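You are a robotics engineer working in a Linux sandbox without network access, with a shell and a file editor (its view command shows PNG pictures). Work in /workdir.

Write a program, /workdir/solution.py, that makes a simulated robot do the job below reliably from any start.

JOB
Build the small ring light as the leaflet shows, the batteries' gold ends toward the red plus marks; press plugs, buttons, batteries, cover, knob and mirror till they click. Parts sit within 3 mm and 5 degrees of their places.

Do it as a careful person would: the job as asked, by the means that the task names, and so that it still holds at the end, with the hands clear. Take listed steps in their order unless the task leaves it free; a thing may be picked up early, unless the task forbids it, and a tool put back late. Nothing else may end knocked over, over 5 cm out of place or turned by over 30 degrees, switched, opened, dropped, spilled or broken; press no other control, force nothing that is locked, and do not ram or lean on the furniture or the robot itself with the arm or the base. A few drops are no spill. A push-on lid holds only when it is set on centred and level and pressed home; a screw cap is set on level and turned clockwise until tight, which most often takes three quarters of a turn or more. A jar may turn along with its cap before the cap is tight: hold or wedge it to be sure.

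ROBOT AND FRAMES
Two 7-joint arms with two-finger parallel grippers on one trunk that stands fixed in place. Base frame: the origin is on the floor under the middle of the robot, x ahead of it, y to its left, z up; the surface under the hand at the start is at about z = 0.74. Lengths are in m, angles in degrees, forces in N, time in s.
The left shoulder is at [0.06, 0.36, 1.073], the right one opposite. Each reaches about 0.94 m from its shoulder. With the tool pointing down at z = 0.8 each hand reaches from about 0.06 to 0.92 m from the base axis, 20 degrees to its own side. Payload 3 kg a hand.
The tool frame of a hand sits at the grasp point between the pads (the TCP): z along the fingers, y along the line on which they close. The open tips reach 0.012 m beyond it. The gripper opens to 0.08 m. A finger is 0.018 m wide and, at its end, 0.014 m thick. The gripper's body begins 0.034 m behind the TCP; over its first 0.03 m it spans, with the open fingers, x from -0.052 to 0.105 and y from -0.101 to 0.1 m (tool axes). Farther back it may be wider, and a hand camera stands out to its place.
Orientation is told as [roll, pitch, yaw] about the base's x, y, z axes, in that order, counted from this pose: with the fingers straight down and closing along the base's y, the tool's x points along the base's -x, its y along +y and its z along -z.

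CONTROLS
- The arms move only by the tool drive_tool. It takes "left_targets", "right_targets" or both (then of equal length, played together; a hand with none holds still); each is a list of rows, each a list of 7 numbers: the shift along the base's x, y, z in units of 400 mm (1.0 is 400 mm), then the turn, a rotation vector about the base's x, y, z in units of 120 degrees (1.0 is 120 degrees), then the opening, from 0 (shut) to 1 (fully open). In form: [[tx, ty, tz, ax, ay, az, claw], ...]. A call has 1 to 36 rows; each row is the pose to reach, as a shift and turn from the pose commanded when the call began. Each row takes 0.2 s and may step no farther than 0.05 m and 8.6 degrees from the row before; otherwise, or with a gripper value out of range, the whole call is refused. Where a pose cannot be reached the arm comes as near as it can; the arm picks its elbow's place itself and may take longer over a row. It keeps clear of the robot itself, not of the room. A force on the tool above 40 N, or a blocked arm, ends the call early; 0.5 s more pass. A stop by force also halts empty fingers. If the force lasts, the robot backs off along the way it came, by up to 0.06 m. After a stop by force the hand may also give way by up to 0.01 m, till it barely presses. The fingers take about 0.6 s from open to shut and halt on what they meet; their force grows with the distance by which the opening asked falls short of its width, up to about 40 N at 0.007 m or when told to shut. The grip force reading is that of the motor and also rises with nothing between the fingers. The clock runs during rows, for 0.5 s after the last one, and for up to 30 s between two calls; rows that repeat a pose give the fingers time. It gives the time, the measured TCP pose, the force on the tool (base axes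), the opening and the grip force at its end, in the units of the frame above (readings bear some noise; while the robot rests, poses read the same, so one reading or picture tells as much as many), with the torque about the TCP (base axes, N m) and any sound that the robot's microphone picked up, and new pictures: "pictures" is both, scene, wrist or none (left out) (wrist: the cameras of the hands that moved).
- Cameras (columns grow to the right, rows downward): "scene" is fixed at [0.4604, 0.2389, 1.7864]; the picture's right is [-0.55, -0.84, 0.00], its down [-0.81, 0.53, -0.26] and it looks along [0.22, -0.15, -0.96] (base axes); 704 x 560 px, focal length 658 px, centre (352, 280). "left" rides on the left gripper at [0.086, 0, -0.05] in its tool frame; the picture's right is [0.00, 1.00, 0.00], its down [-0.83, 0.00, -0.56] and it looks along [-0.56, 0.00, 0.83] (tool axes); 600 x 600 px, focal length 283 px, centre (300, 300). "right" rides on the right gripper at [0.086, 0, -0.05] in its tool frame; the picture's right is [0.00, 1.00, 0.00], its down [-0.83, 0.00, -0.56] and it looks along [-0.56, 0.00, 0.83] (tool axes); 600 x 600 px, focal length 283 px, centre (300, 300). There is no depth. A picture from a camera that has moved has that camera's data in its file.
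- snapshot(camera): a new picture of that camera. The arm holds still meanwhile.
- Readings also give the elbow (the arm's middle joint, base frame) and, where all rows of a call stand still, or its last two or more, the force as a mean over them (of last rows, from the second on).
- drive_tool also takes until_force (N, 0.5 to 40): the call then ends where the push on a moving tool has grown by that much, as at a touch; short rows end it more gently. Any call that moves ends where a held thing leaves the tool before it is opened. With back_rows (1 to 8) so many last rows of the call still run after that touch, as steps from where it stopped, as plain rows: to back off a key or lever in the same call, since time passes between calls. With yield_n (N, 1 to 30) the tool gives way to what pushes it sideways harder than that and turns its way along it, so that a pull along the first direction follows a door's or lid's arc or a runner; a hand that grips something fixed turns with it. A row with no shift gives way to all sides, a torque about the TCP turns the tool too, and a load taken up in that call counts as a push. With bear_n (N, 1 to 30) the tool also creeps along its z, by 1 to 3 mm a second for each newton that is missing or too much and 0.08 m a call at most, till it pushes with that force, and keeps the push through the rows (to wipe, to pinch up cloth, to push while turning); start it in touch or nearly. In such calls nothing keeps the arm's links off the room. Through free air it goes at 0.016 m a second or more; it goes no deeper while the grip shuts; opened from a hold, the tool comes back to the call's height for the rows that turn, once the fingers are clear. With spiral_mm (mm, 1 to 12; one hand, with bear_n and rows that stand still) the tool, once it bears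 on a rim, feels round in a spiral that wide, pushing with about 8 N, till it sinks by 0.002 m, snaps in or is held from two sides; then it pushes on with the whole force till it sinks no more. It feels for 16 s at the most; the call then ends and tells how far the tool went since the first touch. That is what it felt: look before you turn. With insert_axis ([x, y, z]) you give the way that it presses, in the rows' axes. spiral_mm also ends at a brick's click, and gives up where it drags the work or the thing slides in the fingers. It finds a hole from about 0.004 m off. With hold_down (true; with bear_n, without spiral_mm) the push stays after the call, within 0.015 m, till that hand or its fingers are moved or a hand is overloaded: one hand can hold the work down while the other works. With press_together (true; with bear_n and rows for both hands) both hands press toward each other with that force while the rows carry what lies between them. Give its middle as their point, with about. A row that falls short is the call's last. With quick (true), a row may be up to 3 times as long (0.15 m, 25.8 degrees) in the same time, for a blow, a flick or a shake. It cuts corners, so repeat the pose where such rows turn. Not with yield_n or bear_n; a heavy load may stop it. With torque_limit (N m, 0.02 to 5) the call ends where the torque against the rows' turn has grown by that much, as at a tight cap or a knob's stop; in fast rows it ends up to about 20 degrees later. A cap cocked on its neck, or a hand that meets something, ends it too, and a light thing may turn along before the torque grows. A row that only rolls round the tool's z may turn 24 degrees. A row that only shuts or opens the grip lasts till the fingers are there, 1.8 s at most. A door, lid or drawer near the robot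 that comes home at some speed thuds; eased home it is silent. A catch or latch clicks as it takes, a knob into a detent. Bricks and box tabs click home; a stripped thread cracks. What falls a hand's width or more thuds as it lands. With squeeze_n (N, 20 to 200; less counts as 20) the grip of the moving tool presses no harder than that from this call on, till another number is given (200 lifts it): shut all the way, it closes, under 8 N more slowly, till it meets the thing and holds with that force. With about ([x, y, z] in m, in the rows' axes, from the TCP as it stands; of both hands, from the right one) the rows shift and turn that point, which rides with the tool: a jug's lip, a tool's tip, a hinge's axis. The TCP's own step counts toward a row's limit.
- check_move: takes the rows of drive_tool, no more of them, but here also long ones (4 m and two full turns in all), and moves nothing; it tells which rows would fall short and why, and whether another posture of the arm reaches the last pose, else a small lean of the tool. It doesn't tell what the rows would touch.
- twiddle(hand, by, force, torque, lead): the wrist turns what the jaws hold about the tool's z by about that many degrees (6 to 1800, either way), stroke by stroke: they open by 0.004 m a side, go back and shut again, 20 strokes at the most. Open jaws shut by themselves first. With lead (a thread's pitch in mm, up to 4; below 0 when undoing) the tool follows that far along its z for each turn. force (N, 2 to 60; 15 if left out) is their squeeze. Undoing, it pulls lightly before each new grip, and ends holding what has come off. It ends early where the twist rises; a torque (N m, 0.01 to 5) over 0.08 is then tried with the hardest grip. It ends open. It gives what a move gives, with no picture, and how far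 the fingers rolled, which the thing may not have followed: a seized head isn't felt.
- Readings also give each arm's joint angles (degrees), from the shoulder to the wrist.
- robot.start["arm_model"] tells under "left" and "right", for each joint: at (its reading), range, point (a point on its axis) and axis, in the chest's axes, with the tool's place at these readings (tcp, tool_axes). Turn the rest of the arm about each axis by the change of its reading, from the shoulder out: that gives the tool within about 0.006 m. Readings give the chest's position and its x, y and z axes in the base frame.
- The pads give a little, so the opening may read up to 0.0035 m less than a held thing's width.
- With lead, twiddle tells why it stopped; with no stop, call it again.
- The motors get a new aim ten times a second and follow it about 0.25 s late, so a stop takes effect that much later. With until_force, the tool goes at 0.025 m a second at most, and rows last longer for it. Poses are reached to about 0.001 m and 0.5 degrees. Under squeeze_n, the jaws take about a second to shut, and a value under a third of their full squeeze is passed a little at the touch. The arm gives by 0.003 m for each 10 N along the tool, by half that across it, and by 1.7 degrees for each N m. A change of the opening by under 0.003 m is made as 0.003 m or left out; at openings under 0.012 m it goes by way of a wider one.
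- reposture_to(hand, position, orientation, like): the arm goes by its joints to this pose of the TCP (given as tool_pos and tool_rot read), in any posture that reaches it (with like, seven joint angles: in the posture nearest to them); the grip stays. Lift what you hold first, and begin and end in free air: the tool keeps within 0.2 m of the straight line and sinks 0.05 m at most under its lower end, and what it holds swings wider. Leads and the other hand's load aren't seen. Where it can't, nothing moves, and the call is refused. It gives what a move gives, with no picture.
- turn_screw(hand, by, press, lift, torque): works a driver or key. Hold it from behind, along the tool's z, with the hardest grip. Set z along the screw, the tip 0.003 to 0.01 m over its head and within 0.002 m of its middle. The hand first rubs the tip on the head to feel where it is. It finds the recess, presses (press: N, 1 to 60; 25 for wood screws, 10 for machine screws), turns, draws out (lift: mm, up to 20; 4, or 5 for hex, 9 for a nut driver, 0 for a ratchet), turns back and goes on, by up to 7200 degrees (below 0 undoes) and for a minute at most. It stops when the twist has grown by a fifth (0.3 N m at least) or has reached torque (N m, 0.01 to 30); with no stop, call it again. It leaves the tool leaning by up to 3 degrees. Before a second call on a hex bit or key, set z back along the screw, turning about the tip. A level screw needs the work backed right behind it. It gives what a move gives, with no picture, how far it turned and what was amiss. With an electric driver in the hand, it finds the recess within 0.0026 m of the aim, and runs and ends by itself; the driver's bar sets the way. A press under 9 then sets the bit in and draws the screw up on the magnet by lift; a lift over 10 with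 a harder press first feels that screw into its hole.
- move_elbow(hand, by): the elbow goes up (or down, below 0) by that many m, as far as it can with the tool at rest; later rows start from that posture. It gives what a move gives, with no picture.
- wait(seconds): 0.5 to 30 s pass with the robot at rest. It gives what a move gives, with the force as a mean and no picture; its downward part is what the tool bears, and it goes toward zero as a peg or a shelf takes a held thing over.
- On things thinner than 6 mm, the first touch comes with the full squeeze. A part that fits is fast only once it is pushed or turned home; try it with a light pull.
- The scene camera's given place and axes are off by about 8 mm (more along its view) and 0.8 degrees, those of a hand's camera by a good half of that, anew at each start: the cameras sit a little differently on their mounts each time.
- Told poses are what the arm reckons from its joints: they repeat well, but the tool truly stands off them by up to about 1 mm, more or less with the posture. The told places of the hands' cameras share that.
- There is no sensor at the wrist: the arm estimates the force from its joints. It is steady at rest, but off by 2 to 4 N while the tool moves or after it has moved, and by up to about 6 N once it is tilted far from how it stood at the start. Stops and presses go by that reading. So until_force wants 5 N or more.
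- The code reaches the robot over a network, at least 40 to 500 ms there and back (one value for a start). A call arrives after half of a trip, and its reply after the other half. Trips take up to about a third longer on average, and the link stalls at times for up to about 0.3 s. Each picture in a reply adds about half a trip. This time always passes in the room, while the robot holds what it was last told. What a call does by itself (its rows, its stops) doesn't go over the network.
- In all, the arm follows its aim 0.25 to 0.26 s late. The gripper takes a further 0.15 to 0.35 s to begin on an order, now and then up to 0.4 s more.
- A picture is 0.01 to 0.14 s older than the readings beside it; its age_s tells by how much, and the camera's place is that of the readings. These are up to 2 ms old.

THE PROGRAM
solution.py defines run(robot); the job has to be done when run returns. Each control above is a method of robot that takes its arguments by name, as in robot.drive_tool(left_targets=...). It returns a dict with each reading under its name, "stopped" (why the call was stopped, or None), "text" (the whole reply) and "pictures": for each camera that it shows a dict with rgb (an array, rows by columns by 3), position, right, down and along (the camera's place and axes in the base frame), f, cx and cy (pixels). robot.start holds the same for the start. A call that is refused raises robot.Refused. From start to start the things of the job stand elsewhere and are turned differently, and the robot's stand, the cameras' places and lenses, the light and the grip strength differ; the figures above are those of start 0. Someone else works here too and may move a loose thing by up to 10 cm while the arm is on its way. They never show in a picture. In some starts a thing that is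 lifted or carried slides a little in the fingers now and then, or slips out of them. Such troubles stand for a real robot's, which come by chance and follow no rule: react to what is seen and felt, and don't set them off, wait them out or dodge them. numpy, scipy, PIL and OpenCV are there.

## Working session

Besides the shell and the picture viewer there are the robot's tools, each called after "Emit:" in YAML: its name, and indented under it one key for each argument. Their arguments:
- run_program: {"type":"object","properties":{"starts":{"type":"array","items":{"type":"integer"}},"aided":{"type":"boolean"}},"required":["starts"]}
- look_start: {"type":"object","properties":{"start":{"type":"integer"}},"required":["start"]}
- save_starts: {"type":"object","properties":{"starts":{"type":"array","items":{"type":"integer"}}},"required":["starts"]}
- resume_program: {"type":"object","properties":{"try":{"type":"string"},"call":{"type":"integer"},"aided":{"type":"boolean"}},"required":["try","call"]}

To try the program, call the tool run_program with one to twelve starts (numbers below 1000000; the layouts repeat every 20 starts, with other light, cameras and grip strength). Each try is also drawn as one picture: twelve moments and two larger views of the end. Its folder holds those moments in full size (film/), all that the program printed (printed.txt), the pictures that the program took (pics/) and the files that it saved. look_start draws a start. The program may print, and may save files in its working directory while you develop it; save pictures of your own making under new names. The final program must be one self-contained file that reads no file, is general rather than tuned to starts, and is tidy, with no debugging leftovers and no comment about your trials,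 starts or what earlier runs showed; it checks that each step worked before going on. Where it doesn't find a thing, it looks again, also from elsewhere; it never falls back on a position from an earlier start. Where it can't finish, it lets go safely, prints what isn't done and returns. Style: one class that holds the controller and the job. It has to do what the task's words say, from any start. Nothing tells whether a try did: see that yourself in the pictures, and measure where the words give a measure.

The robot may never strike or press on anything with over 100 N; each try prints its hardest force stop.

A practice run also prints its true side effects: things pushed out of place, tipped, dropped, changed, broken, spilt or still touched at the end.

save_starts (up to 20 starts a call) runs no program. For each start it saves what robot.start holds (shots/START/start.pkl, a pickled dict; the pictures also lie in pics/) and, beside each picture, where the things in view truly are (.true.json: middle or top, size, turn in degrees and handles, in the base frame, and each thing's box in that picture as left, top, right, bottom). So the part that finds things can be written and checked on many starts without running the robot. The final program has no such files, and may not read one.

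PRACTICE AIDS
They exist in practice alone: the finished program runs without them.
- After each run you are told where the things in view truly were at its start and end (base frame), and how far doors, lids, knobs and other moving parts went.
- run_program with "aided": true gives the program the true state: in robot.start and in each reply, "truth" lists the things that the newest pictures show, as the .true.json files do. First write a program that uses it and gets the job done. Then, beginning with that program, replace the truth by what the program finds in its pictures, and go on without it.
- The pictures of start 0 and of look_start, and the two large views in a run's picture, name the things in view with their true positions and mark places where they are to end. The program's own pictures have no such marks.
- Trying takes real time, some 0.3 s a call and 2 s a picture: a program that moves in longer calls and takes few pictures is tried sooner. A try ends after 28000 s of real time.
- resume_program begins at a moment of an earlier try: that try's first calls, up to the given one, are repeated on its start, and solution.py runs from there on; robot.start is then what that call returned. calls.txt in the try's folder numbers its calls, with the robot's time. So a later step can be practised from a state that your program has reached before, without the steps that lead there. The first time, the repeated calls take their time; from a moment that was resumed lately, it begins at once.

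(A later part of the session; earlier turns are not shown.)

View /workdir/tmp/v.png

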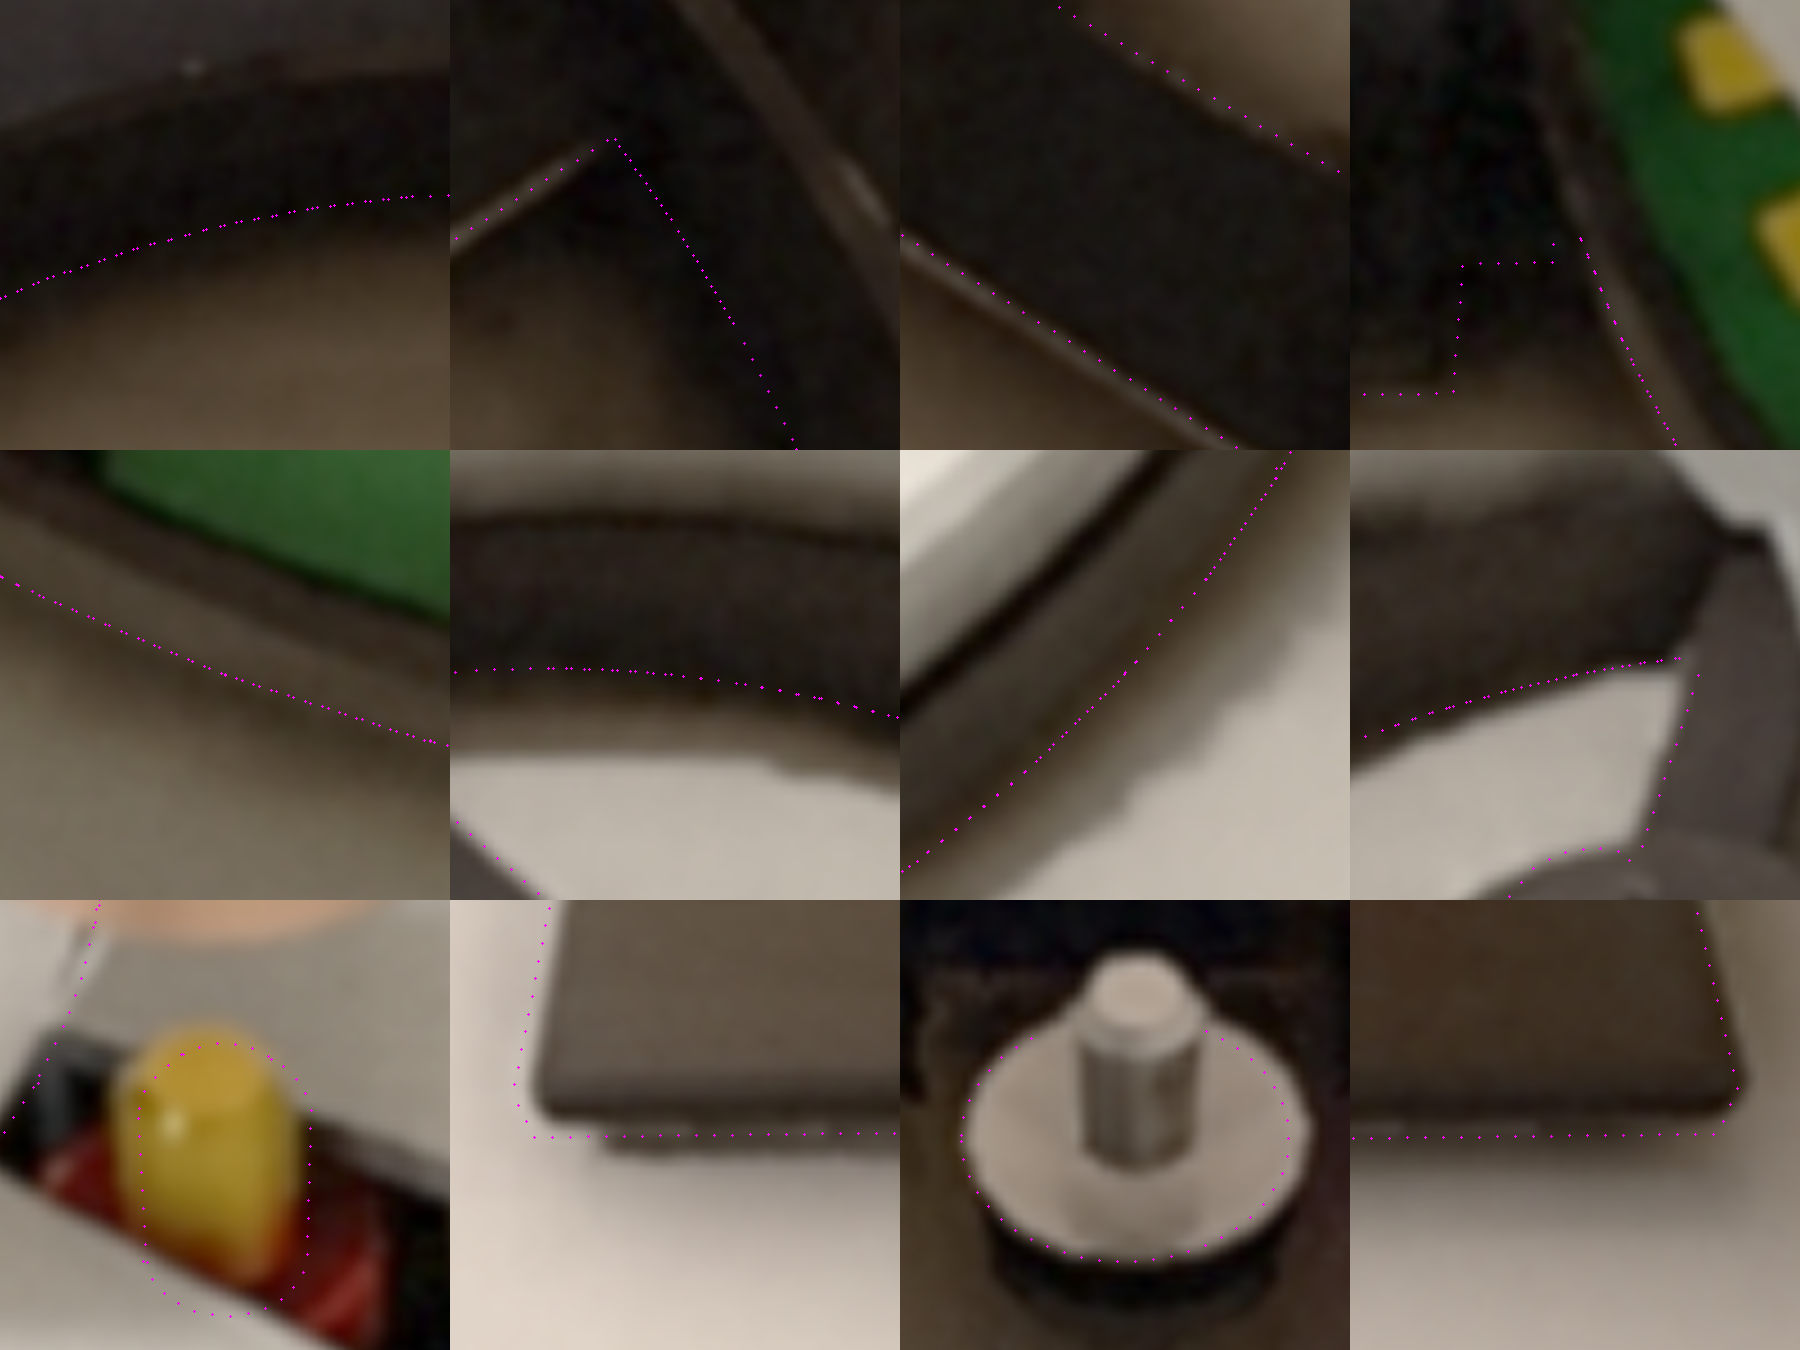

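```bash
cd /workdir; ls; ls src dev runs; cat src/p1_shapes.py
```

```text
dev
pics
runs
shots
solution.py
src
start0
tmp
dev:
ba.py
base.py
c1.py
core0.py
d1.py
d2.py
d3.py
d4.py
d5.py
d6.py
d7.py
d8.py
d9.py
e1.py
e2.py
e3.py
e4.py
e5.py
e6.py
geo.py
o1.py
o2.py
o3.py
show.py
t0.py
t1.py
t2.py
t3.py
t4.py

runs:
002_start1
003_start0
004_start11
005_start11
006_start11
007_start11
008_start11

src:
p1_shapes.py
p2_see.py
"""Builds the small ring light from the parts on the two trays.

Lengths are in mm and angles in degrees. Poses are 4 x 4 matrices in the base frame. Things are
described as lists of convex pieces, each with a colour; they are found by matching these models
against the pictures of the hand cameras.
"""
from types import SimpleNamespace as Record

import cv2
import numpy as np
from scipy.spatial.transform import Rotation


def pose(x=0.0, y=0.0, z=0.0, yaw=0.0, pitch=0.0, roll=0.0):
    matrix = np.eye(4)
    matrix[:3, :3] = Rotation.from_euler("ZYX", [yaw, pitch, roll], degrees=True).as_matrix()
    matrix[:3, 3] = x, y, z
    return matrix


def moved(frame, points):
    return np.asarray(points, float) @ frame[:3, :3].T + frame[:3, 3]


def nudged(frame, step, axes):
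    """The frame, shifted and turned in place by six numbers that count along the given axes."""
    result = frame.copy()
    result[:3, 3] += axes @ step[:3]
    result[:3, :3] = Rotation.from_rotvec(axes @ step[3:], degrees=True).as_matrix() @ frame[:3, :3]
    return result


def heading(frame):
    return np.degrees(np.arctan2(-frame[0, 1], frame[1, 1]))


def slant(frame):
    return np.degrees(np.arccos(np.clip(frame[2, 2], -1, 1)))


def wrapped(angle, period=360.0):
    return (angle + period / 2) % period - period / 2


def polar(radius, angle):
    return np.stack([radius * np.cos(np.radians(angle)), radius * np.sin(np.radians(angle))], -1)


def prism(corners, low, high):
    return np.array([(x, y, z) for z in (low, high) for x, y in corners], float)


def box(x0, x1, y0, y1, low, high):
    return prism([(x0, y0), (x1, y0), (x1, y1), (x0, y1)], low, high)


def disc(radius, low, high, at=(0, 0), sides=36):
    return prism(polar(radius, np.arange(sides) * 360 / sides) + at, low, high)


def arc(inner, outer, half_angle, low, high, at=(0, 0)):
    cuts = np.linspace(-half_angle, half_angle, int(half_angle / 2.5) + 1)
    return [prism(np.r_[polar(inner, pair), polar(outer, pair[::-1])] + at, low, high)
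            for pair in zip(cuts, cuts[1:])]


def coloured(colour, pieces):
    return [(colour, piece) for piece in pieces]


def housing_shape():
    """Origin on the table under the ring's middle; the handle points along -x."""
    sides, posts = (1, -1), (0, 120, 240)
    plate = [box(-175.6, -82.2, -36.5, 36.5, 1.3, 5), box(-100, -78, -30, 30, 1.3, 4.5)]
    marks = [box(x - a, x + a, -8 - b, -8 + b, 5, 5.7) for x in (-103, -121)
             for a, b in ((4.4, 1.1), (1.1, 4.4))]
    ring = arc(50, 82, 180, 1.3, 5) + arc(50, 51.8, 180, 1.3, 11.4) + arc(80.2, 82, 180, 1.3, 11.4)
    spokes = [moved(pose(yaw=a), box(0, 50.5, -4.7, 4.7, 1.3, 7.2)) for a in posts]
    hub = [disc(14, 1.3, 10.8), disc(3.5, 1.3, 19.3, sides=12)]
    walls = [wall * (1, side, 1) for side in sides for wall in (
        box(-133, -91, 26.5, 29.3, 1.3, 25.2), box(-133, -130, 12.5, 29.3, 1.3, 25.2),
        box(-94, -91, 12.5, 29.3, 1.3, 25.2))]
    pins = [np.r_[disc(4, 15, 24.9, polar(66, a), 16), disc(2.7, 15, 26.6, polar(66, a), 16)]
            for a in posts]
    return (coloured("black", plate) + coloured("red", marks) + coloured("black", ring + spokes + hub)
            + [("steel", disc(7.9, 9.3, 9.4, (-156, 0))), (None, disc(3.3, 9.4, 17.5, (-156, 0), 12))]
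            + coloured("black", walls) + coloured("gold", pins))


def part_shapes():
    """Origins lie under the middle of each part; curved parts bulge along +x."""
    centre = (-66, 0)
    lamps = [moved(pose(-66, yaw=side * angle), box(r - 1.9, r + 1.9, -2, 2, 3, 3.9))
             for r in (60, 72) for side in (1, -1) for angle in range(11, 44, 8)]
    rod = lambda y0, y1: disc(7.2, y0, y1, (0, 7.2))[:, [0, 2, 1]]
    slab = lambda inset, low, high: np.concatenate(
        [disc(2.8, low, high, (i * (20.9 - inset), j * (29.3 - inset)), 12)
         for i in (1, -1) for j in (1, -1)])
    return {
        "board": coloured("green", arc(53.2, 78.4, 55.4, 0, 3, centre)) + coloured("yellow", lamps)
        + [("black", box(-6, 6, -8, 8, 3, 10))],
        "plug": [("gold", disc(8.3, 0, 1.2)), ("red", disc(8.4, 1.2, 9)), ("hole", disc(4.3, 8.9, 9))],
        "diffuser": coloured("shade", arc(53.6, 55, 55.3, 0, 12, centre) + arc(77.4, 78.8, 55.3, 0, 12, centre))
        + coloured("white", arc(53.6, 78.8, 55.3, 11.2, 12.7, centre)),
        "button": [("tan", np.r_[disc(11, 0, 8.7), disc(10, 8.7, 9.7)])],
        "battery": [("gold", rod(-24.3, -9.3)), ("blue", rod(-9.3, 24.3))],
        "mirror": [("tan", np.r_[disc(25, 0, 8.9, sides=60), disc(24.4, 8.9, 9.6, sides=60)]),
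                   ("glass", disc(23, 9.2, 9.3, sides=60))],
        "knob": [("pink", np.r_[disc(10.5, 0, 12.7), disc(9.9, 12.7, 13.7)])],
        "cover": [("grey", np.r_[slab(0, 0, 8.5), slab(0.6, 8.5, 9.5)])],
    }


def pad_shape(gap):
    """The two dark finger pads, in the tool frame."""
    g = gap / 2
    pad = np.r_[box(-9.56, 9.56, g, g + 8.97, -4.67, 9.69), box(-6.54, 6.54, g, g + 8.97, 9.69, 12)]
    return [(colour, piece * (1, side, 1)) for side in (1, -1)
            for colour, piece in (("pad", pad), (None, box(-9, 9, g - 2.5, g + 0.5, -6, 10)))]


def hand_shape(gap):
    """What the hand may hide in its own camera's picture, in the tool frame."""
    g = gap / 2
    finger = (box(-10, 10, g - 0.5, g + 15, -9.5, 12),
              np.r_[box(-10, 10, g + 5, g + 16, -9, -8), box(-11.5, 11.5, g + 12, g + 26, -30, -25)],
              box(-12, 12, g + 5, g + 28, -42, -26))
    return coloured(None, [piece * (1, side, 1) for side in (1, -1) for piece in finger]
                    + [box(-24, 24, -100, 100, -60, -34)])
```

```bash
cd /workdir; cat src/p2_see.py; cat dev/t0.py; cat dev/t2.py
```

```text
SHAPES = dict(part_shapes(), housing=housing_shape())

# For each colour, the mix of red, green and blue that drops when one steps off it.
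CONTRAST = {"black": (-1, -1, -1), "pad": (-1, -1, -1), "hole": (-1, -1, -1), "steel": (1, 1, 1),
            "white": (1, 1, 1), "green": (-1, 1, 0), "yellow": (1, 0, 0), "red": (1, -1, 0),
            "pink": (1, -1, 0), "tan": (1, -1, 0), "glass": (-1, 1, 0), "gold": (1, 0, -1),
            "blue": (-1, 0, 1), "grey": (0, 0, 0), "shade": (0, 0, 0)}

LENS = np.eye(4)
LENS[:3] = [[0, -0.8274, -0.5616, 86], [1, 0, 0, 0], [0, -0.5616, 0.8274, -50]]
GAMMA = 2.2


class RingLightBuilder:

    # ---------------------------------------------------------------- pictures

    def make_view(self, hand, reply):
        picture = reply["pictures"][hand]
        u, _, v = np.linalg.svd(np.transpose([picture["right"], picture["down"], picture["along"]]))
        tool = np.eye(4)
        tool[:3, :3] = u @ v @ LENS[:3, :3].T
        tool[:3, 3] = np.multiply(reply[hand + "_tool_pos"], 1000)
        rgb = np.asarray(picture["rgb"], np.float32)
        return Record(hand=hand, tool=tool, gap=reply[hand + "_finger_gap"] * 1000, f=picture["f"],
                      centre=np.array([picture["cx"], picture["cy"]]) - 0.5,
                      rgb=cv2.GaussianBlur(rgb, (0, 0), 0.6),
                      light=cv2.GaussianBlur((rgb / 255) ** GAMMA, (0, 0), 0.6))

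    def project(self, view, points):
        """Pixels and depths of points."""
        camera = view.tool @ self.mount[view.hand]
        local = (points - camera[:3, 3]) @ camera[:3, :3]
        depth = local[..., 2]
        return local[..., :2] / np.maximum(depth, 1)[..., None] * view.f + view.centre, depth

    def outline(self, view, shape, frame, hiders):
        """Points on the visible colour borders of a shape, with their pixels, normals and colours."""
        corners = np.concatenate([piece for _, piece in shape])
        pixels, depth = self.project(view, moved(frame, corners))
        size = np.array(view.rgb.shape[1::-1])
        low, high = np.clip(pixels.min(0) - 8, 0, size), np.clip(pixels.max(0) + 8, 0, size)
        labels = np.zeros(((high - low) * 3 + 4).astype(int)[::-1], np.uint8)
        colours = sorted({colour for colour, _ in shape if colour})
        borders = [np.zeros((0, 3), int)]

        def paint(pieces, uv, distance, own):
            first = 0
            for colour, piece in pieces:
                span, first = slice(first, first + len(piece)), first + len(piece)
                if distance[span].min() > 5:
                    hull = cv2.convexHull(uv[span].astype(np.float32), returnPoints=False)[:, 0] + span.start
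                    label = colours.index(colour) + 1 if own and colour else 255
                    cv2.fillConvexPoly(labels, np.round((uv[hull] - low) * 48).astype(np.int32), label, 8, 4)
                    if label < 255:
                        borders.append(np.c_[hull, np.roll(hull, -1), np.full(len(hull), label)])

        paint(shape, pixels, depth, True)
        for pieces, place in hiders:
            paint(pieces, *self.project(view, moved(place, np.concatenate([p for _, p in pieces]))), False)
        a, b, label = np.concatenate(borders).T
        length = np.linalg.norm(pixels[b] - pixels[a], axis=1)
        ends = np.r_[0, np.cumsum(length)]
        along = np.arange(1, ends[-1], 2.0)
        i = np.searchsorted(ends, along) - 1
        a, b, label, share = a[i], b[i], label[i], (along - ends[i]) / length[i]
        tangent = (pixels[b] - pixels[a]) / length[i, None]
        spot, normal = pixels[a] + (pixels[b] - pixels[a]) * share[:, None], tangent[:, ::-1] * (1, -1)

        def beside(offset):
            cell = np.round((spot + normal * offset - low) * 3).astype(int)
            cell = np.clip(cell, 0, np.array(labels.shape[::-1]) - 1)
            return labels[cell[:, 1], cell[:, 0]]

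        outside = beside(0.6)
        keep = (((spot > 6) & (spot < size - 7)).all(1) & (beside(-0.6) == label) & (beside(-1.8) == label)
                & (outside != label) & (outside != 255) & (beside(2.5) == outside) & (beside(4) != 255))
        share = (share * depth[a] / (share * depth[a] + (1 - share) * depth[b]))[:, None]
        points = corners[a] * (1 - share) + corners[b] * share
        return points[keep], spot[keep], normal[keep], np.array(colours)[label[keep] - 1]

    def match(self, view, shape, frame, hiders, reach):
        """Looks across the shape's outline for the picture's edges, up to reach pixels away."""
        points, spot, normal, colours = self.outline(view, shape, frame, hiders)
        if len(points) == 0:
            return Record(view=view, points=points, pixels=spot, normal=normal, expected=0)
        steps = np.arange(-reach - 2, reach + 2.01, 0.25)
        grid = (spot[:, None] + normal[:, None] * steps[:, None]).astype(np.float32)
        mix = np.array([CONTRAST[colour] for colour in colours], np.float32)
        mix /= np.maximum(np.linalg.norm(mix, axis=1, keepdims=True), 1)

        def drop(image, gain):
            profile = cv2.remap(image, grid[..., 0], grid[..., 1], cv2.INTER_CUBIC,
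                                borderMode=cv2.BORDER_REPLICATE) * gain
            change = profile[:, :-6] - profile[:, 6:]
            return np.where(mix.any(1)[:, None], np.einsum("nsc,nc->ns", change, mix),
                            np.linalg.norm(change, axis=2))

        strength = drop(view.rgb, self.balance[view.hand])
        sharp = drop(view.light, self.balance[view.hand] ** GAMMA)
        steps, rows = steps[3:-3], np.arange(len(points))
        best = np.argmax(strength * np.exp(-0.22 * (steps / reach) ** 2) * (abs(steps) <= reach), 1)
        strong = strength[rows, best] > 4
        for _ in range(4):
            best = np.clip(best + np.argmax([sharp[rows, best + k] for k in (-1, 0, 1)], 0) - 1, 1, len(steps) - 2)
        before, peak, after = (sharp[rows, best + k] for k in (-1, 0, 1))
        found = strong & (peak >= before) & (peak >= after)
        offset = steps[best] + 0.125 * (before - after) / np.minimum(before - 2 * peak + after, -1e-9)
        return Record(view=view, points=points[found], pixels=(spot + normal * offset[:, None])[found],
                      normal=normal[found], expected=len(points))

    def misfit(self, match, frame):
        return ((self.project(match.view, moved(frame, match.points))[0] - match.pixels) * match.normal).sum(1)

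    @staticmethod
    def solve(errors, guess, spread, scale):
        """Robust least squares for numbers that are expected to lie within their spread of zero."""
        for _ in range(3):
            error = errors(guess)
            slope = np.stack([(errors(guess + step) - error) * 100 for step in np.eye(len(guess)) / 100], 1)
            weighted = slope.T / (1 + (error / scale) ** 2) / (12 * scale ** 2)
            guess = guess - np.linalg.solve(weighted @ slope + np.diag(spread ** -2),
                                            weighted @ error + guess * spread ** -2)
        return guess

    def fit(self, views, kind, frame, spread, hiders=(), reaches=(6, 3, 2, 1.5), axes=np.eye(3)):
        """Refines a thing's pose; support is the share of its outline that the pictures confirm."""
        step, spread = np.zeros(6), np.maximum(spread, 1e-3)
        for reach in reaches:
            matches = [self.match(view, SHAPES[kind], nudged(frame, step, axes),
                                  [*hiders, (hand_shape(view.gap), view.tool)], reach) for view in views]
            errors = lambda x: np.concatenate([self.misfit(m, nudged(frame, x, axes)) for m in matches])
            step = self.solve(errors, step, spread, reach / 3)
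        expected = sum(m.expected for m in matches)
        return Record(kind=kind, pose=nudged(frame, step, axes), step=step, seen=expected,
                      support=np.sum(abs(errors(step)) < 0.9) / max(expected, 20))
import pickle,sys,time
exec(open('/workdir/src/p1_shapes.py').read()+open('/workdir/src/p2_see.py').read())
np.set_printoptions(precision=2,suppress=True,linewidth=200)
def V(b,run,n):
    d=pickle.load(open(f'/workdir/runs/{run}/{n}.pkl','rb')); h=[k for k in d['pictures'] if k!='scene'][0]; return b.make_view(h,d)
def draw(b,view,kind,frame,hiders=(),size=450):
    sh=SHAPES[kind] if isinstance(kind,str) else kind
    _,q,_,_=b.outline(view,sh,frame,[*hiders]+([(hand_shape(view.gap),view.tool)] if isinstance(kind,str) else []))
    if not len(q): return np.zeros((size,size,3),np.uint8)
    lo=q.min(0)-8; hi=q.max(0)+8; k=size/max(hi-lo); M=np.array([[k,0,-lo[0]*k],[0,k,-lo[1]*k]])
    im=cv2.warpAffine((255*(view.rgb[...,::-1]/255.)**.7).astype(np.uint8),M,(size,size),flags=cv2.INTER_CUBIC)
    for u in (q-lo)*k: cv2.circle(im,(int(u[0]*16),int(u[1]*16)),14,(255,0,255),-1,16,4)
    return im[::-1,::-1].copy()
def sheet(ims,k=4,name='v'):
    ims=list(ims)
    while len(ims)%k: ims.append(ims[0]*0)
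    cv2.imwrite(f'/workdir/tmp/{name}.png',np.vstack([np.hstack(ims[i:i+k]) for i in range(0,len(ims),k)]))
def calib(b,h,views,H,reaches,zs=1.0):
    x=np.zeros(12); sp=np.array([20,20,zs,10,10,10,2,2,2,1e-3,1e-3,5.])[[3,4,5,6,7,8,0,1,2,9,10,11]]; m0=b.mount[h].copy()
    for reach in reaches:
        b.mount[h]=nudged(m0,x[:6],np.eye(3)); F=nudged(H,x[6:],np.eye(3))
        M=[b.match(v,SHAPES['housing'],F,[(hand_shape(v.gap),v.tool)],reach) for v in views]
        P=[b.match(v,pad_shape(v.gap),v.tool,[],reach) for v in views] if reach<7 else []
        def err(x):
            b.mount[h]=nudged(m0,x[:6],np.eye(3)); F=nudged(H,x[6:],np.eye(3))
            return np.concatenate([b.misfit(m,F) for m in M]+[b.misfit(m,m.view.tool) for m in P])
        x=b.solve(err,x,sp,reach/3)
    e=err(x); n=sum(len(m.points) for m in M); print(h,x,'med',np.median(e[:n]).round(3),np.median(abs(e[:n])).round(3),'pads',np.median(e[n:]).round(3),np.median(abs(e[n:])).round(3),n,len(e)-n)
    return nudged(H,x[6:],np.eye(3))
exec(open('t0.py').read())
import os
b=RingLightBuilder(); b.mount={h:LENS.copy() for h in('left','right')}; b.balance={'left':np.exp([-.1,0,.1]),'right':np.exp([-.075,0,.11])}
if os.path.exists('../tmp/m11.pkl'): b.mount=pickle.load(open('../tmp/m11.pkl','rb'))
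else:
    H=calib(b,'left',[V(b,'004_start11',n) for n in 'La0 La2 La4 Lb0 Lb2 Lb4 Lc2 Ld2'.split()],pose(571.2,-10,740,11.17),(20,14,9,6,4,3,2,1.5,1.5),5)
    H=calib(b,'right',[V(b,'004_start11',n) for n in 'Ra0 Ra1 Ra2 Ra3 Ra4 Re0'.split()],pose(571.2,-10,740,11.17),(20,14,9,6,4,3,2,1.5,1.5),5)
    pickle.dump(b.mount,open('../tmp/m11.pkl','wb'))
H=pose(571.1,-9.8,740,11.25)
def S(r,a,z): return H@pose(*polar(r,a),z,a)
def A(x,y,z,a): return pose(x,y,z,a)@pose(66)
L=[('board0',A(458.2,302.9,752,-3.85),S(66,60,5),16.5,0),('board1',A(515.9,299.1,752,-3.9),S(66,180,5),16.5,0),('board2',A(573.5,295.2,752,-3.9),S(66,-60,5),16.5,0),
('plug0',pose(517.2,168.7,744),S(66,0,7.8),15.5,0),('plug1',pose(569.2,165.2,744),S(66,120,7.8),15.5,0),('plug2',pose(620.6,161.7,744),S(66,-120,7.8),15.5,0),
('diff0',A(467.5,-339.3,744,-2.77),S(66,60,7.8),18.5,-90),('diff1',A(525.4,-342.1,744,-2.77),S(66,180,7.8),18.5,-90),('diff2',A(583.3,-344.9,744,-2.77),S(66,-60,7.8),18.5,90),
('button0',pose(536.3,-212.2,744),S(66,0,21.4),15.3,0),('button1',pose(591.3,-214.9,744),S(66,120,21.4),15.3,0),('button2',pose(646.5,-217.7,744),S(66,-120,21.4),15.3,0),
('batt0',pose(432.9,253.4,747.6,-3.84),H@pose(-103,0,9.7),17,-90),('batt1',pose(438.6,338,747.6,-3.84),H@pose(-121,0,9.7),17,-90),
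('mirror',pose(460.9,-256.6,744),S(0,0,11.6),15,0),('knob',pose(446.3,173.5,744),H@pose(-156,0,10),17,0),('cover',pose(453.2,-371.6,744,-2.83),H@pose(-112,0,22.6),15.2,0)]
KN={'diff':'diffuser','batt':'battery'}
if __name__=='__main__':
  placed=[]; ims=[[],[],[],[]]
  for i,(n,P,Q,g,ga) in enumerate(L):
    run='007_start11' if i<7 else '008_start11'; k=n.rstrip('012'); k=KN.get(k,k); ys=3 if k in('board','diffuser','battery','cover') else 0
    v=V(b,run,n+'_0'); r=b.fit([v],k,P,np.array([5,5,3,0,0,ys])); r0=b.fit([v],k,P,np.array([5,5,0,0,0,ys])); ims[0].append(draw(b,v,k,r.pose,size=300))
    print(n,'pick',r.step[[0,1,2,5]],r0.step[[0,1]],round(r.support,2),r.seen,end=' | ')
    v=V(b,run,n+'_1'); F=v.tool@pose(0,0,g,0,180)@pose(yaw=-ga); r=b.fit([v],k,F,np.array([3,1,3,1,3,ys]),axes=(v.tool@pose(pitch=180))[:3,:3]); ims[1].append(draw(b,v,k,r.pose,size=300))
    print('held',r.step,round(r.support,2),r.seen,end=' | ')
    h=b.fit([v],'housing',H,np.array([5,5,2,.3,.3,3]),placed+[(SHAPES[k],r.pose)]); ims[2].append(draw(b,v,'housing',h.pose,placed+[(SHAPES[k],r.pose)],size=300))
    print('H',h.step,round(h.support,2),h.seen,end=' | ')
    v=V(b,run,n+('p' if n=='batt1' else '')+'_3'); r=b.fit([v],k,Q,np.array([3,3,3,0,0,ys])); ims[3].append(draw(b,v,k,r.pose,size=300))
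    print('seat',r.step[[0,1,2,5]],round(r.support,2),r.seen)
    placed.append((SHAPES[k],Q))
  sel=[0,3,6,9,13,14,15,16]
  sheet([ims[j][i] for j in range(4) for i in sel],8)
```

```bash
cd /workdir; cat dev/base.py; cat dev/e6.py; cat dev/e5.py 2>/dev/null | head -150
```

```text
import numpy as np, pickle, json
from scipy.spatial.transform import Rotation as Rot
R0=np.diag([-1.,1,-1])
def ori(r=0,p=0,y=0): return Rot.from_euler('xyz',[r,p,y],degrees=True).as_matrix()@R0
class B:
    def __init__(s,robot):
        s.r=robot; s.last=robot.start; s.cmd={}; s.op={}; s.n=0
        for h in('left','right'):
            s.sync(h); s.op[h]=min(1,s.last[h+'_finger_gap']/0.08)
    def pose(s,h):
        return np.array(s.last[h+'_tool_pos']),ori(*s.last[h+'_tool_rot'])
    def sync(s,h): s.cmd[h]=s.pose(h)
    def rows(s,h,way,step=0.045,astep=8):
        p0,Ra=s.cmd[h]; p,R=p0,Ra; o=s.op[h]; rows=[]
        for q,Q,w in way:
            q=p if q is None else np.array(q,float); Q=R if Q is None else Q; w=o if w is None else w
            rv=Rot.from_matrix(Q@R.T).as_rotvec()
            n=max(1,int(np.ceil(max(np.linalg.norm(q-p)/step,np.degrees(np.linalg.norm(rv))/astep))))
            for i in range(1,n+1):
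                t=i/n; Ri=Rot.from_rotvec(rv*t).as_matrix()@R
                rows.append([*((p+(q-p)*t-p0)/0.4),*(np.degrees(Rot.from_matrix(Ri@Ra.T).as_rotvec())/120),w])
            p,R,o=q,Q,w
        return [[float(x) for x in r] for r in rows],(p,R),o
    def go(s,h,p=None,R=None,o=None,way=None,step=0.045,quiet=False,hold=0,**k):
        rows,end,o=s.rows(h,(way or [(p,R,o)])+[(None,None,None)]*hold,step)
        s.last=s.r.drive_tool(**{h+'_targets':rows},**k)
        s.cmd[h]=end; s.op[h]=o
        if s.last['stopped'] or k.get('bear_n') or 'out of reach' in s.last['text']: s.sync(h)
        if not quiet: s.show(h)
        return s.last
    def show(s,h):
        L=s.last
        print(L['time_s'],h,L[h+'_tool_pos'],L[h+'_tool_rot'],'F',L[h+'_ft_force'],'T',L[h+'_wrist_torque'],'gap',L[h+'_finger_gap'],L[h+'_finger_force'],'stop',L['stopped'],{k:v for k,v in L.items() if not k.startswith(('left_','right_','chest')) and 'joints allow' not in k and k not in('pictures','text','stopped','time_s','truth')})
    def save(s,name,cam):
        L=s.last
        pickle.dump({k:v for k,v in L.items()},open(name+'.pkl','wb'))
    def camat(s,h,c,R,name,o=None):
        p=np.array(c)-R@np.array([0.086,0,-0.05])
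        s.go(h,p,R,o,pictures='wrist',hold=3); s.save(name,h)
    def at(s,h,p,R,name,o=None):
        s.go(h,p,R,o,pictures='wrist',hold=3); s.save(name,h)
def Rz(a): return Rot.from_euler('z',a,degrees=True).as_matrix()
def run(robot):
    b=B(robot)
    C=np.array([0.57131,-0.00987,0]); Y=11.17
    OFF={'left':np.array([.15,.08,0])*1e-3,'right':np.array([.5,-.1,0])*1e-3}
    def H(x,y,a=0): return C+Rz(Y+a)@[x/1e3,y/1e3,0]
    def up(h,z): b.go(h,[*b.cmd[h][0][:2],z],quiet=True)
    YW={h:b.last[h+'_tool_rot'][2] for h in('left','right')}
    def to(h,p,z,yaw,o=None,**k):
        q=np.r_[p[:2],z]-OFF[h]
        if abs(yaw-YW[h])>150: b.go(h,(q+b.cmd[h][0])/2,ori(0,0,(yaw+YW[h])/2),o,quiet=True)
        b.go(h,q,ori(0,0,yaw),o,quiet=True,**k); YW[h]=yaw
        assert 'out of reach' not in b.last['text'],b.last['text']
    def line(h,tag):
        L=b.last; ex={k:v for k,v in L.items() if not k.startswith(('left_','right_','chest')) and 'joints allow' not in k and k not in('pictures','text','stopped','time_s','truth','stops so far')}
        print(tag,'t',L['time_s'],'z',L[h+'_tool_pos'][2],'cmd',round(b.cmd[h][0][2],4),'F',L[h+'_ft_force'],'gap',L[h+'_finger_gap'],'stop' if L['stopped'] else '',ex)
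    def pick(h,p,z,yaw,o,name):
        to(h,p,0.80,yaw,o,hold=2); b.go(h,hold=0,pictures='wrist',quiet=True); b.save(name+'_0',h)
        to(h,p,z,yaw,hold=2); b.go(h,o=0,hold=3,quiet=True); line(h,name+' grip'); up(h,0.80)
    def place(h,p,z0,yaw,o,name,fmax,n=40,dz=.001):
        to(h,p,0.80,yaw,hold=3,pictures='wrist'); b.save(name+'_1',h)
        to(h,p,z0,yaw,hold=2); line(h,name+' over'); f0=b.last[h+'_ft_force'][2]
        for i in range(n):
            if b.last[h+'_ft_force'][2]-f0>fmax: break
            b.go(h,b.cmd[h][0]-[0,0,dz],hold=2,quiet=True); line(h,'   ')
            if 'heard' in b.last: fmax=min(fmax,b.last[h+'_ft_force'][2]-f0+4)
        z=b.last[h+'_tool_pos'][2]
        b.go(h,[*b.cmd[h][0][:2],z],hold=1,quiet=True,pictures='wrist'); b.save(name+'_2',h); line(h,'   ease')
        b.go(h,o=o,hold=2,quiet=True); up(h,0.80); b.go(h,hold=1,pictures='wrist',quiet=True); b.save(name+'_3',h)
    h='right'
    for i,(x,y,a,s,t) in enumerate([(0.46748,-0.3393,-2.77,60,0),(0.52542,-0.3421,-2.77,180,-90),(0.5833,-0.3449,-2.77,-60,90)]):
        if i==0: continue
        pick(h,np.array([x,y,0])+Rz(a)@[.0662,0,0],0.7625,a+t,.47,f'diff{i}')
        place(h,H(66.2,0,s),0.772,Y+s+t,.42,f'diff{i}',6)
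    for i,(x,y,s,t) in enumerate([(0.53627,-0.21218,0,0),(0.59129,-0.21488,120,120),(0.64649,-0.21774,-120,-120)]):
        pick(h,np.array([x,y,0]),0.759,0,.42,f'button{i}')
        place(h,H(66,0,s),0.783,Y+s-t,.36,f'button{i}',28)
    b.go(h,[0.45,-0.4,1.0],ori(),quiet=True); YW[h]=0; h='left'
    pick(h,np.array([0.43291,0.25339,0]),0.7645,-93.84,.32,'batt0')
    place(h,H(-103,0),0.778,Y-90,.23,'batt0',25)
    pick(h,np.array([0.43863,0.338,0]),0.7645,-93.84,.32,'batt1')
    place(h,H(-121,0),0.781,Y-90,.23,'batt1',3)
    b.go(h,o=0,hold=2,quiet=True)
    place(h,H(-121,0),0.784,Y-90,0,'batt1p',25)
    b.go(h,[0.45,0.4,1.0],ori(),quiet=True); YW[h]=0; h='right'
    pick(h,np.array([0.46087,-0.25657,0]),0.759,0,.8,'mirror')
    place(h,H(0,0),0.777,Y,.72,'mirror',28)
    b.go(h,[0.45,-0.4,1.0],ori(),quiet=True); YW[h]=0; h='left'
    pick(h,np.array([0.44632,0.17353,0]),0.761,0,.42,'knob')
    place(h,H(-156.1,0),0.778,Y,.36,'knob',28)
    b.go(h,[0.45,0.4,1.0],ori(),quiet=True); YW[h]=0; h='right'
    pick(h,np.array([0.45321,-0.37157,0]),0.759,-2.83,1,'cover')
    place(h,H(-112,0),0.783,Y,.92,'cover',30)
    b.go(h,[0.45,-0.4,1.0],ori(),quiet=True)
def Rz(a): return Rot.from_euler('z',a,degrees=True).as_matrix()
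def run(robot):
    b=B(robot)
    C=np.array([0.57131,-0.00987,0]); Y=11.17
    OFF={'left':np.array([.15,.08,0])*1e-3,'right':np.array([.5,-.1,0])*1e-3}
    def H(x,y,a=0): return C+Rz(Y+a)@[x/1e3,y/1e3,0]
    def up(h,z): b.go(h,[*b.cmd[h][0][:2],z],quiet=True)
    def to(h,p,z,yaw,o=None,**k): b.go(h,np.r_[p[:2],z]-OFF[h],ori(0,0,yaw),o,quiet=True,**k)
    def line(h,tag):
        L=b.last; ex={k:v for k,v in L.items() if not k.startswith(('left_','right_','chest')) and 'joints allow' not in k and k not in('pictures','text','stopped','time_s','truth','stops so far')}
        print(tag,'t',L['time_s'],'z',L[h+'_tool_pos'][2],'cmd',round(b.cmd[h][0][2],4),'F',L[h+'_ft_force'],'gap',L[h+'_finger_gap'],'stop' if L['stopped'] else '',ex)
    def pick(h,p,z,yaw,o,name):
        to(h,p,0.80,yaw,o,hold=2); b.go(h,hold=0,pictures='wrist',quiet=True); b.save(name+'_0',h)
        to(h,p,z,yaw,hold=2); b.go(h,o=0,hold=3,quiet=True); line(h,name+' grip'); up(h,0.80)
    def place(h,p,z0,yaw,o,name,fmax,n=20,dz=.001):
        to(h,p,0.80,yaw,hold=3,pictures='wrist'); b.save(name+'_1',h)
        to(h,p,z0,yaw,hold=2); line(h,name+' over'); f0=b.last[h+'_ft_force'][2]
        b.go(h,b.cmd[h][0]-[0,0,.03],until_force=5,step=.002,quiet=True); line(h,name+' touch')
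        for i in range(n):
            if b.last[h+'_ft_force'][2]-f0>fmax: break
            b.go(h,b.cmd[h][0]-[0,0,dz],hold=2,quiet=True); line(h,'   ')
        if n: print(b.last['text'][-400:])
        z=b.last[h+'_tool_pos'][2]
        b.go(h,[*b.cmd[h][0][:2],z],hold=1,quiet=True,pictures='wrist'); b.save(name+'_2',h); line(h,'   ease')
        b.go(h,o=o,hold=2,quiet=True); up(h,0.80); b.go(h,hold=1,pictures='wrist',quiet=True); b.save(name+'_3',h)
    b.go('right',[0.45,-0.4,1.0],ori(),quiet=True); h='left'
    for i,(x,y,a,s,t) in enumerate([(0.45821,0.3029,-3.85,60,0),(0.51594,0.29909,-3.9,180,180),(0.57347,0.29519,-3.9,-60,0)]):
        pick(h,np.array([x,y,0])+Rz(a)@[.066,0,0],0.7685,a,.35,f'board{i}')
        place(h,H(66,0,s),0.772,Y+s-2*t,.27,f'board{i}',3,0)
    for i,(x,y,s,t) in enumerate([(0.51717,0.16868,0,0),(0.56918,0.16518,120,180),(0.62061,0.16167,-120,-180)]):
        pick(h,np.array([x,y,0]),0.7595,0,.35,f'plug{i}')
        place(h,H(66,0,s),0.785,Y+s-t,.28,f'plug{i}',25)
    b.go(h,[0.45,0.4,1.0],ori(),quiet=True); h='right'
    for i,(x,y,a,s,t) in enumerate([(0.46748,-0.3393,-2.77,60,0),(0.52542,-0.3421,-2.77,180,0),(0.5833,-0.3449,-2.77,-60,0)]):
        pick(h,np.array([x,y,0])+Rz(a)@[.0662,0,0],0.7625,a+90*(1 if i==2 else -1),.47,f'diff{i}')
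        place(h,H(66.2,0,s),0.785,Y+s+90*(1 if i==2 else -1),.42,f'diff{i}',12,4)
    for i,(x,y,s,t) in enumerate([(0.53627,-0.21218,0,0),(0.59129,-0.21488,120,120),(0.64649,-0.21774,-120,-120)]):
        pick(h,np.array([x,y,0]),0.759,0,.42,f'button{i}')
        place(h,H(66,0,s),0.788,Y+s-t,.36,f'button{i}',25)
    b.go(h,[0.45,-0.4,1.0],ori(),quiet=True); h='left'
    pick(h,np.array([0.43291,0.25339,0]),0.7635,-93.84,.32,'batt0')
    place(h,H(-103,0),0.785,Y-90,.23,'batt0',25)
```

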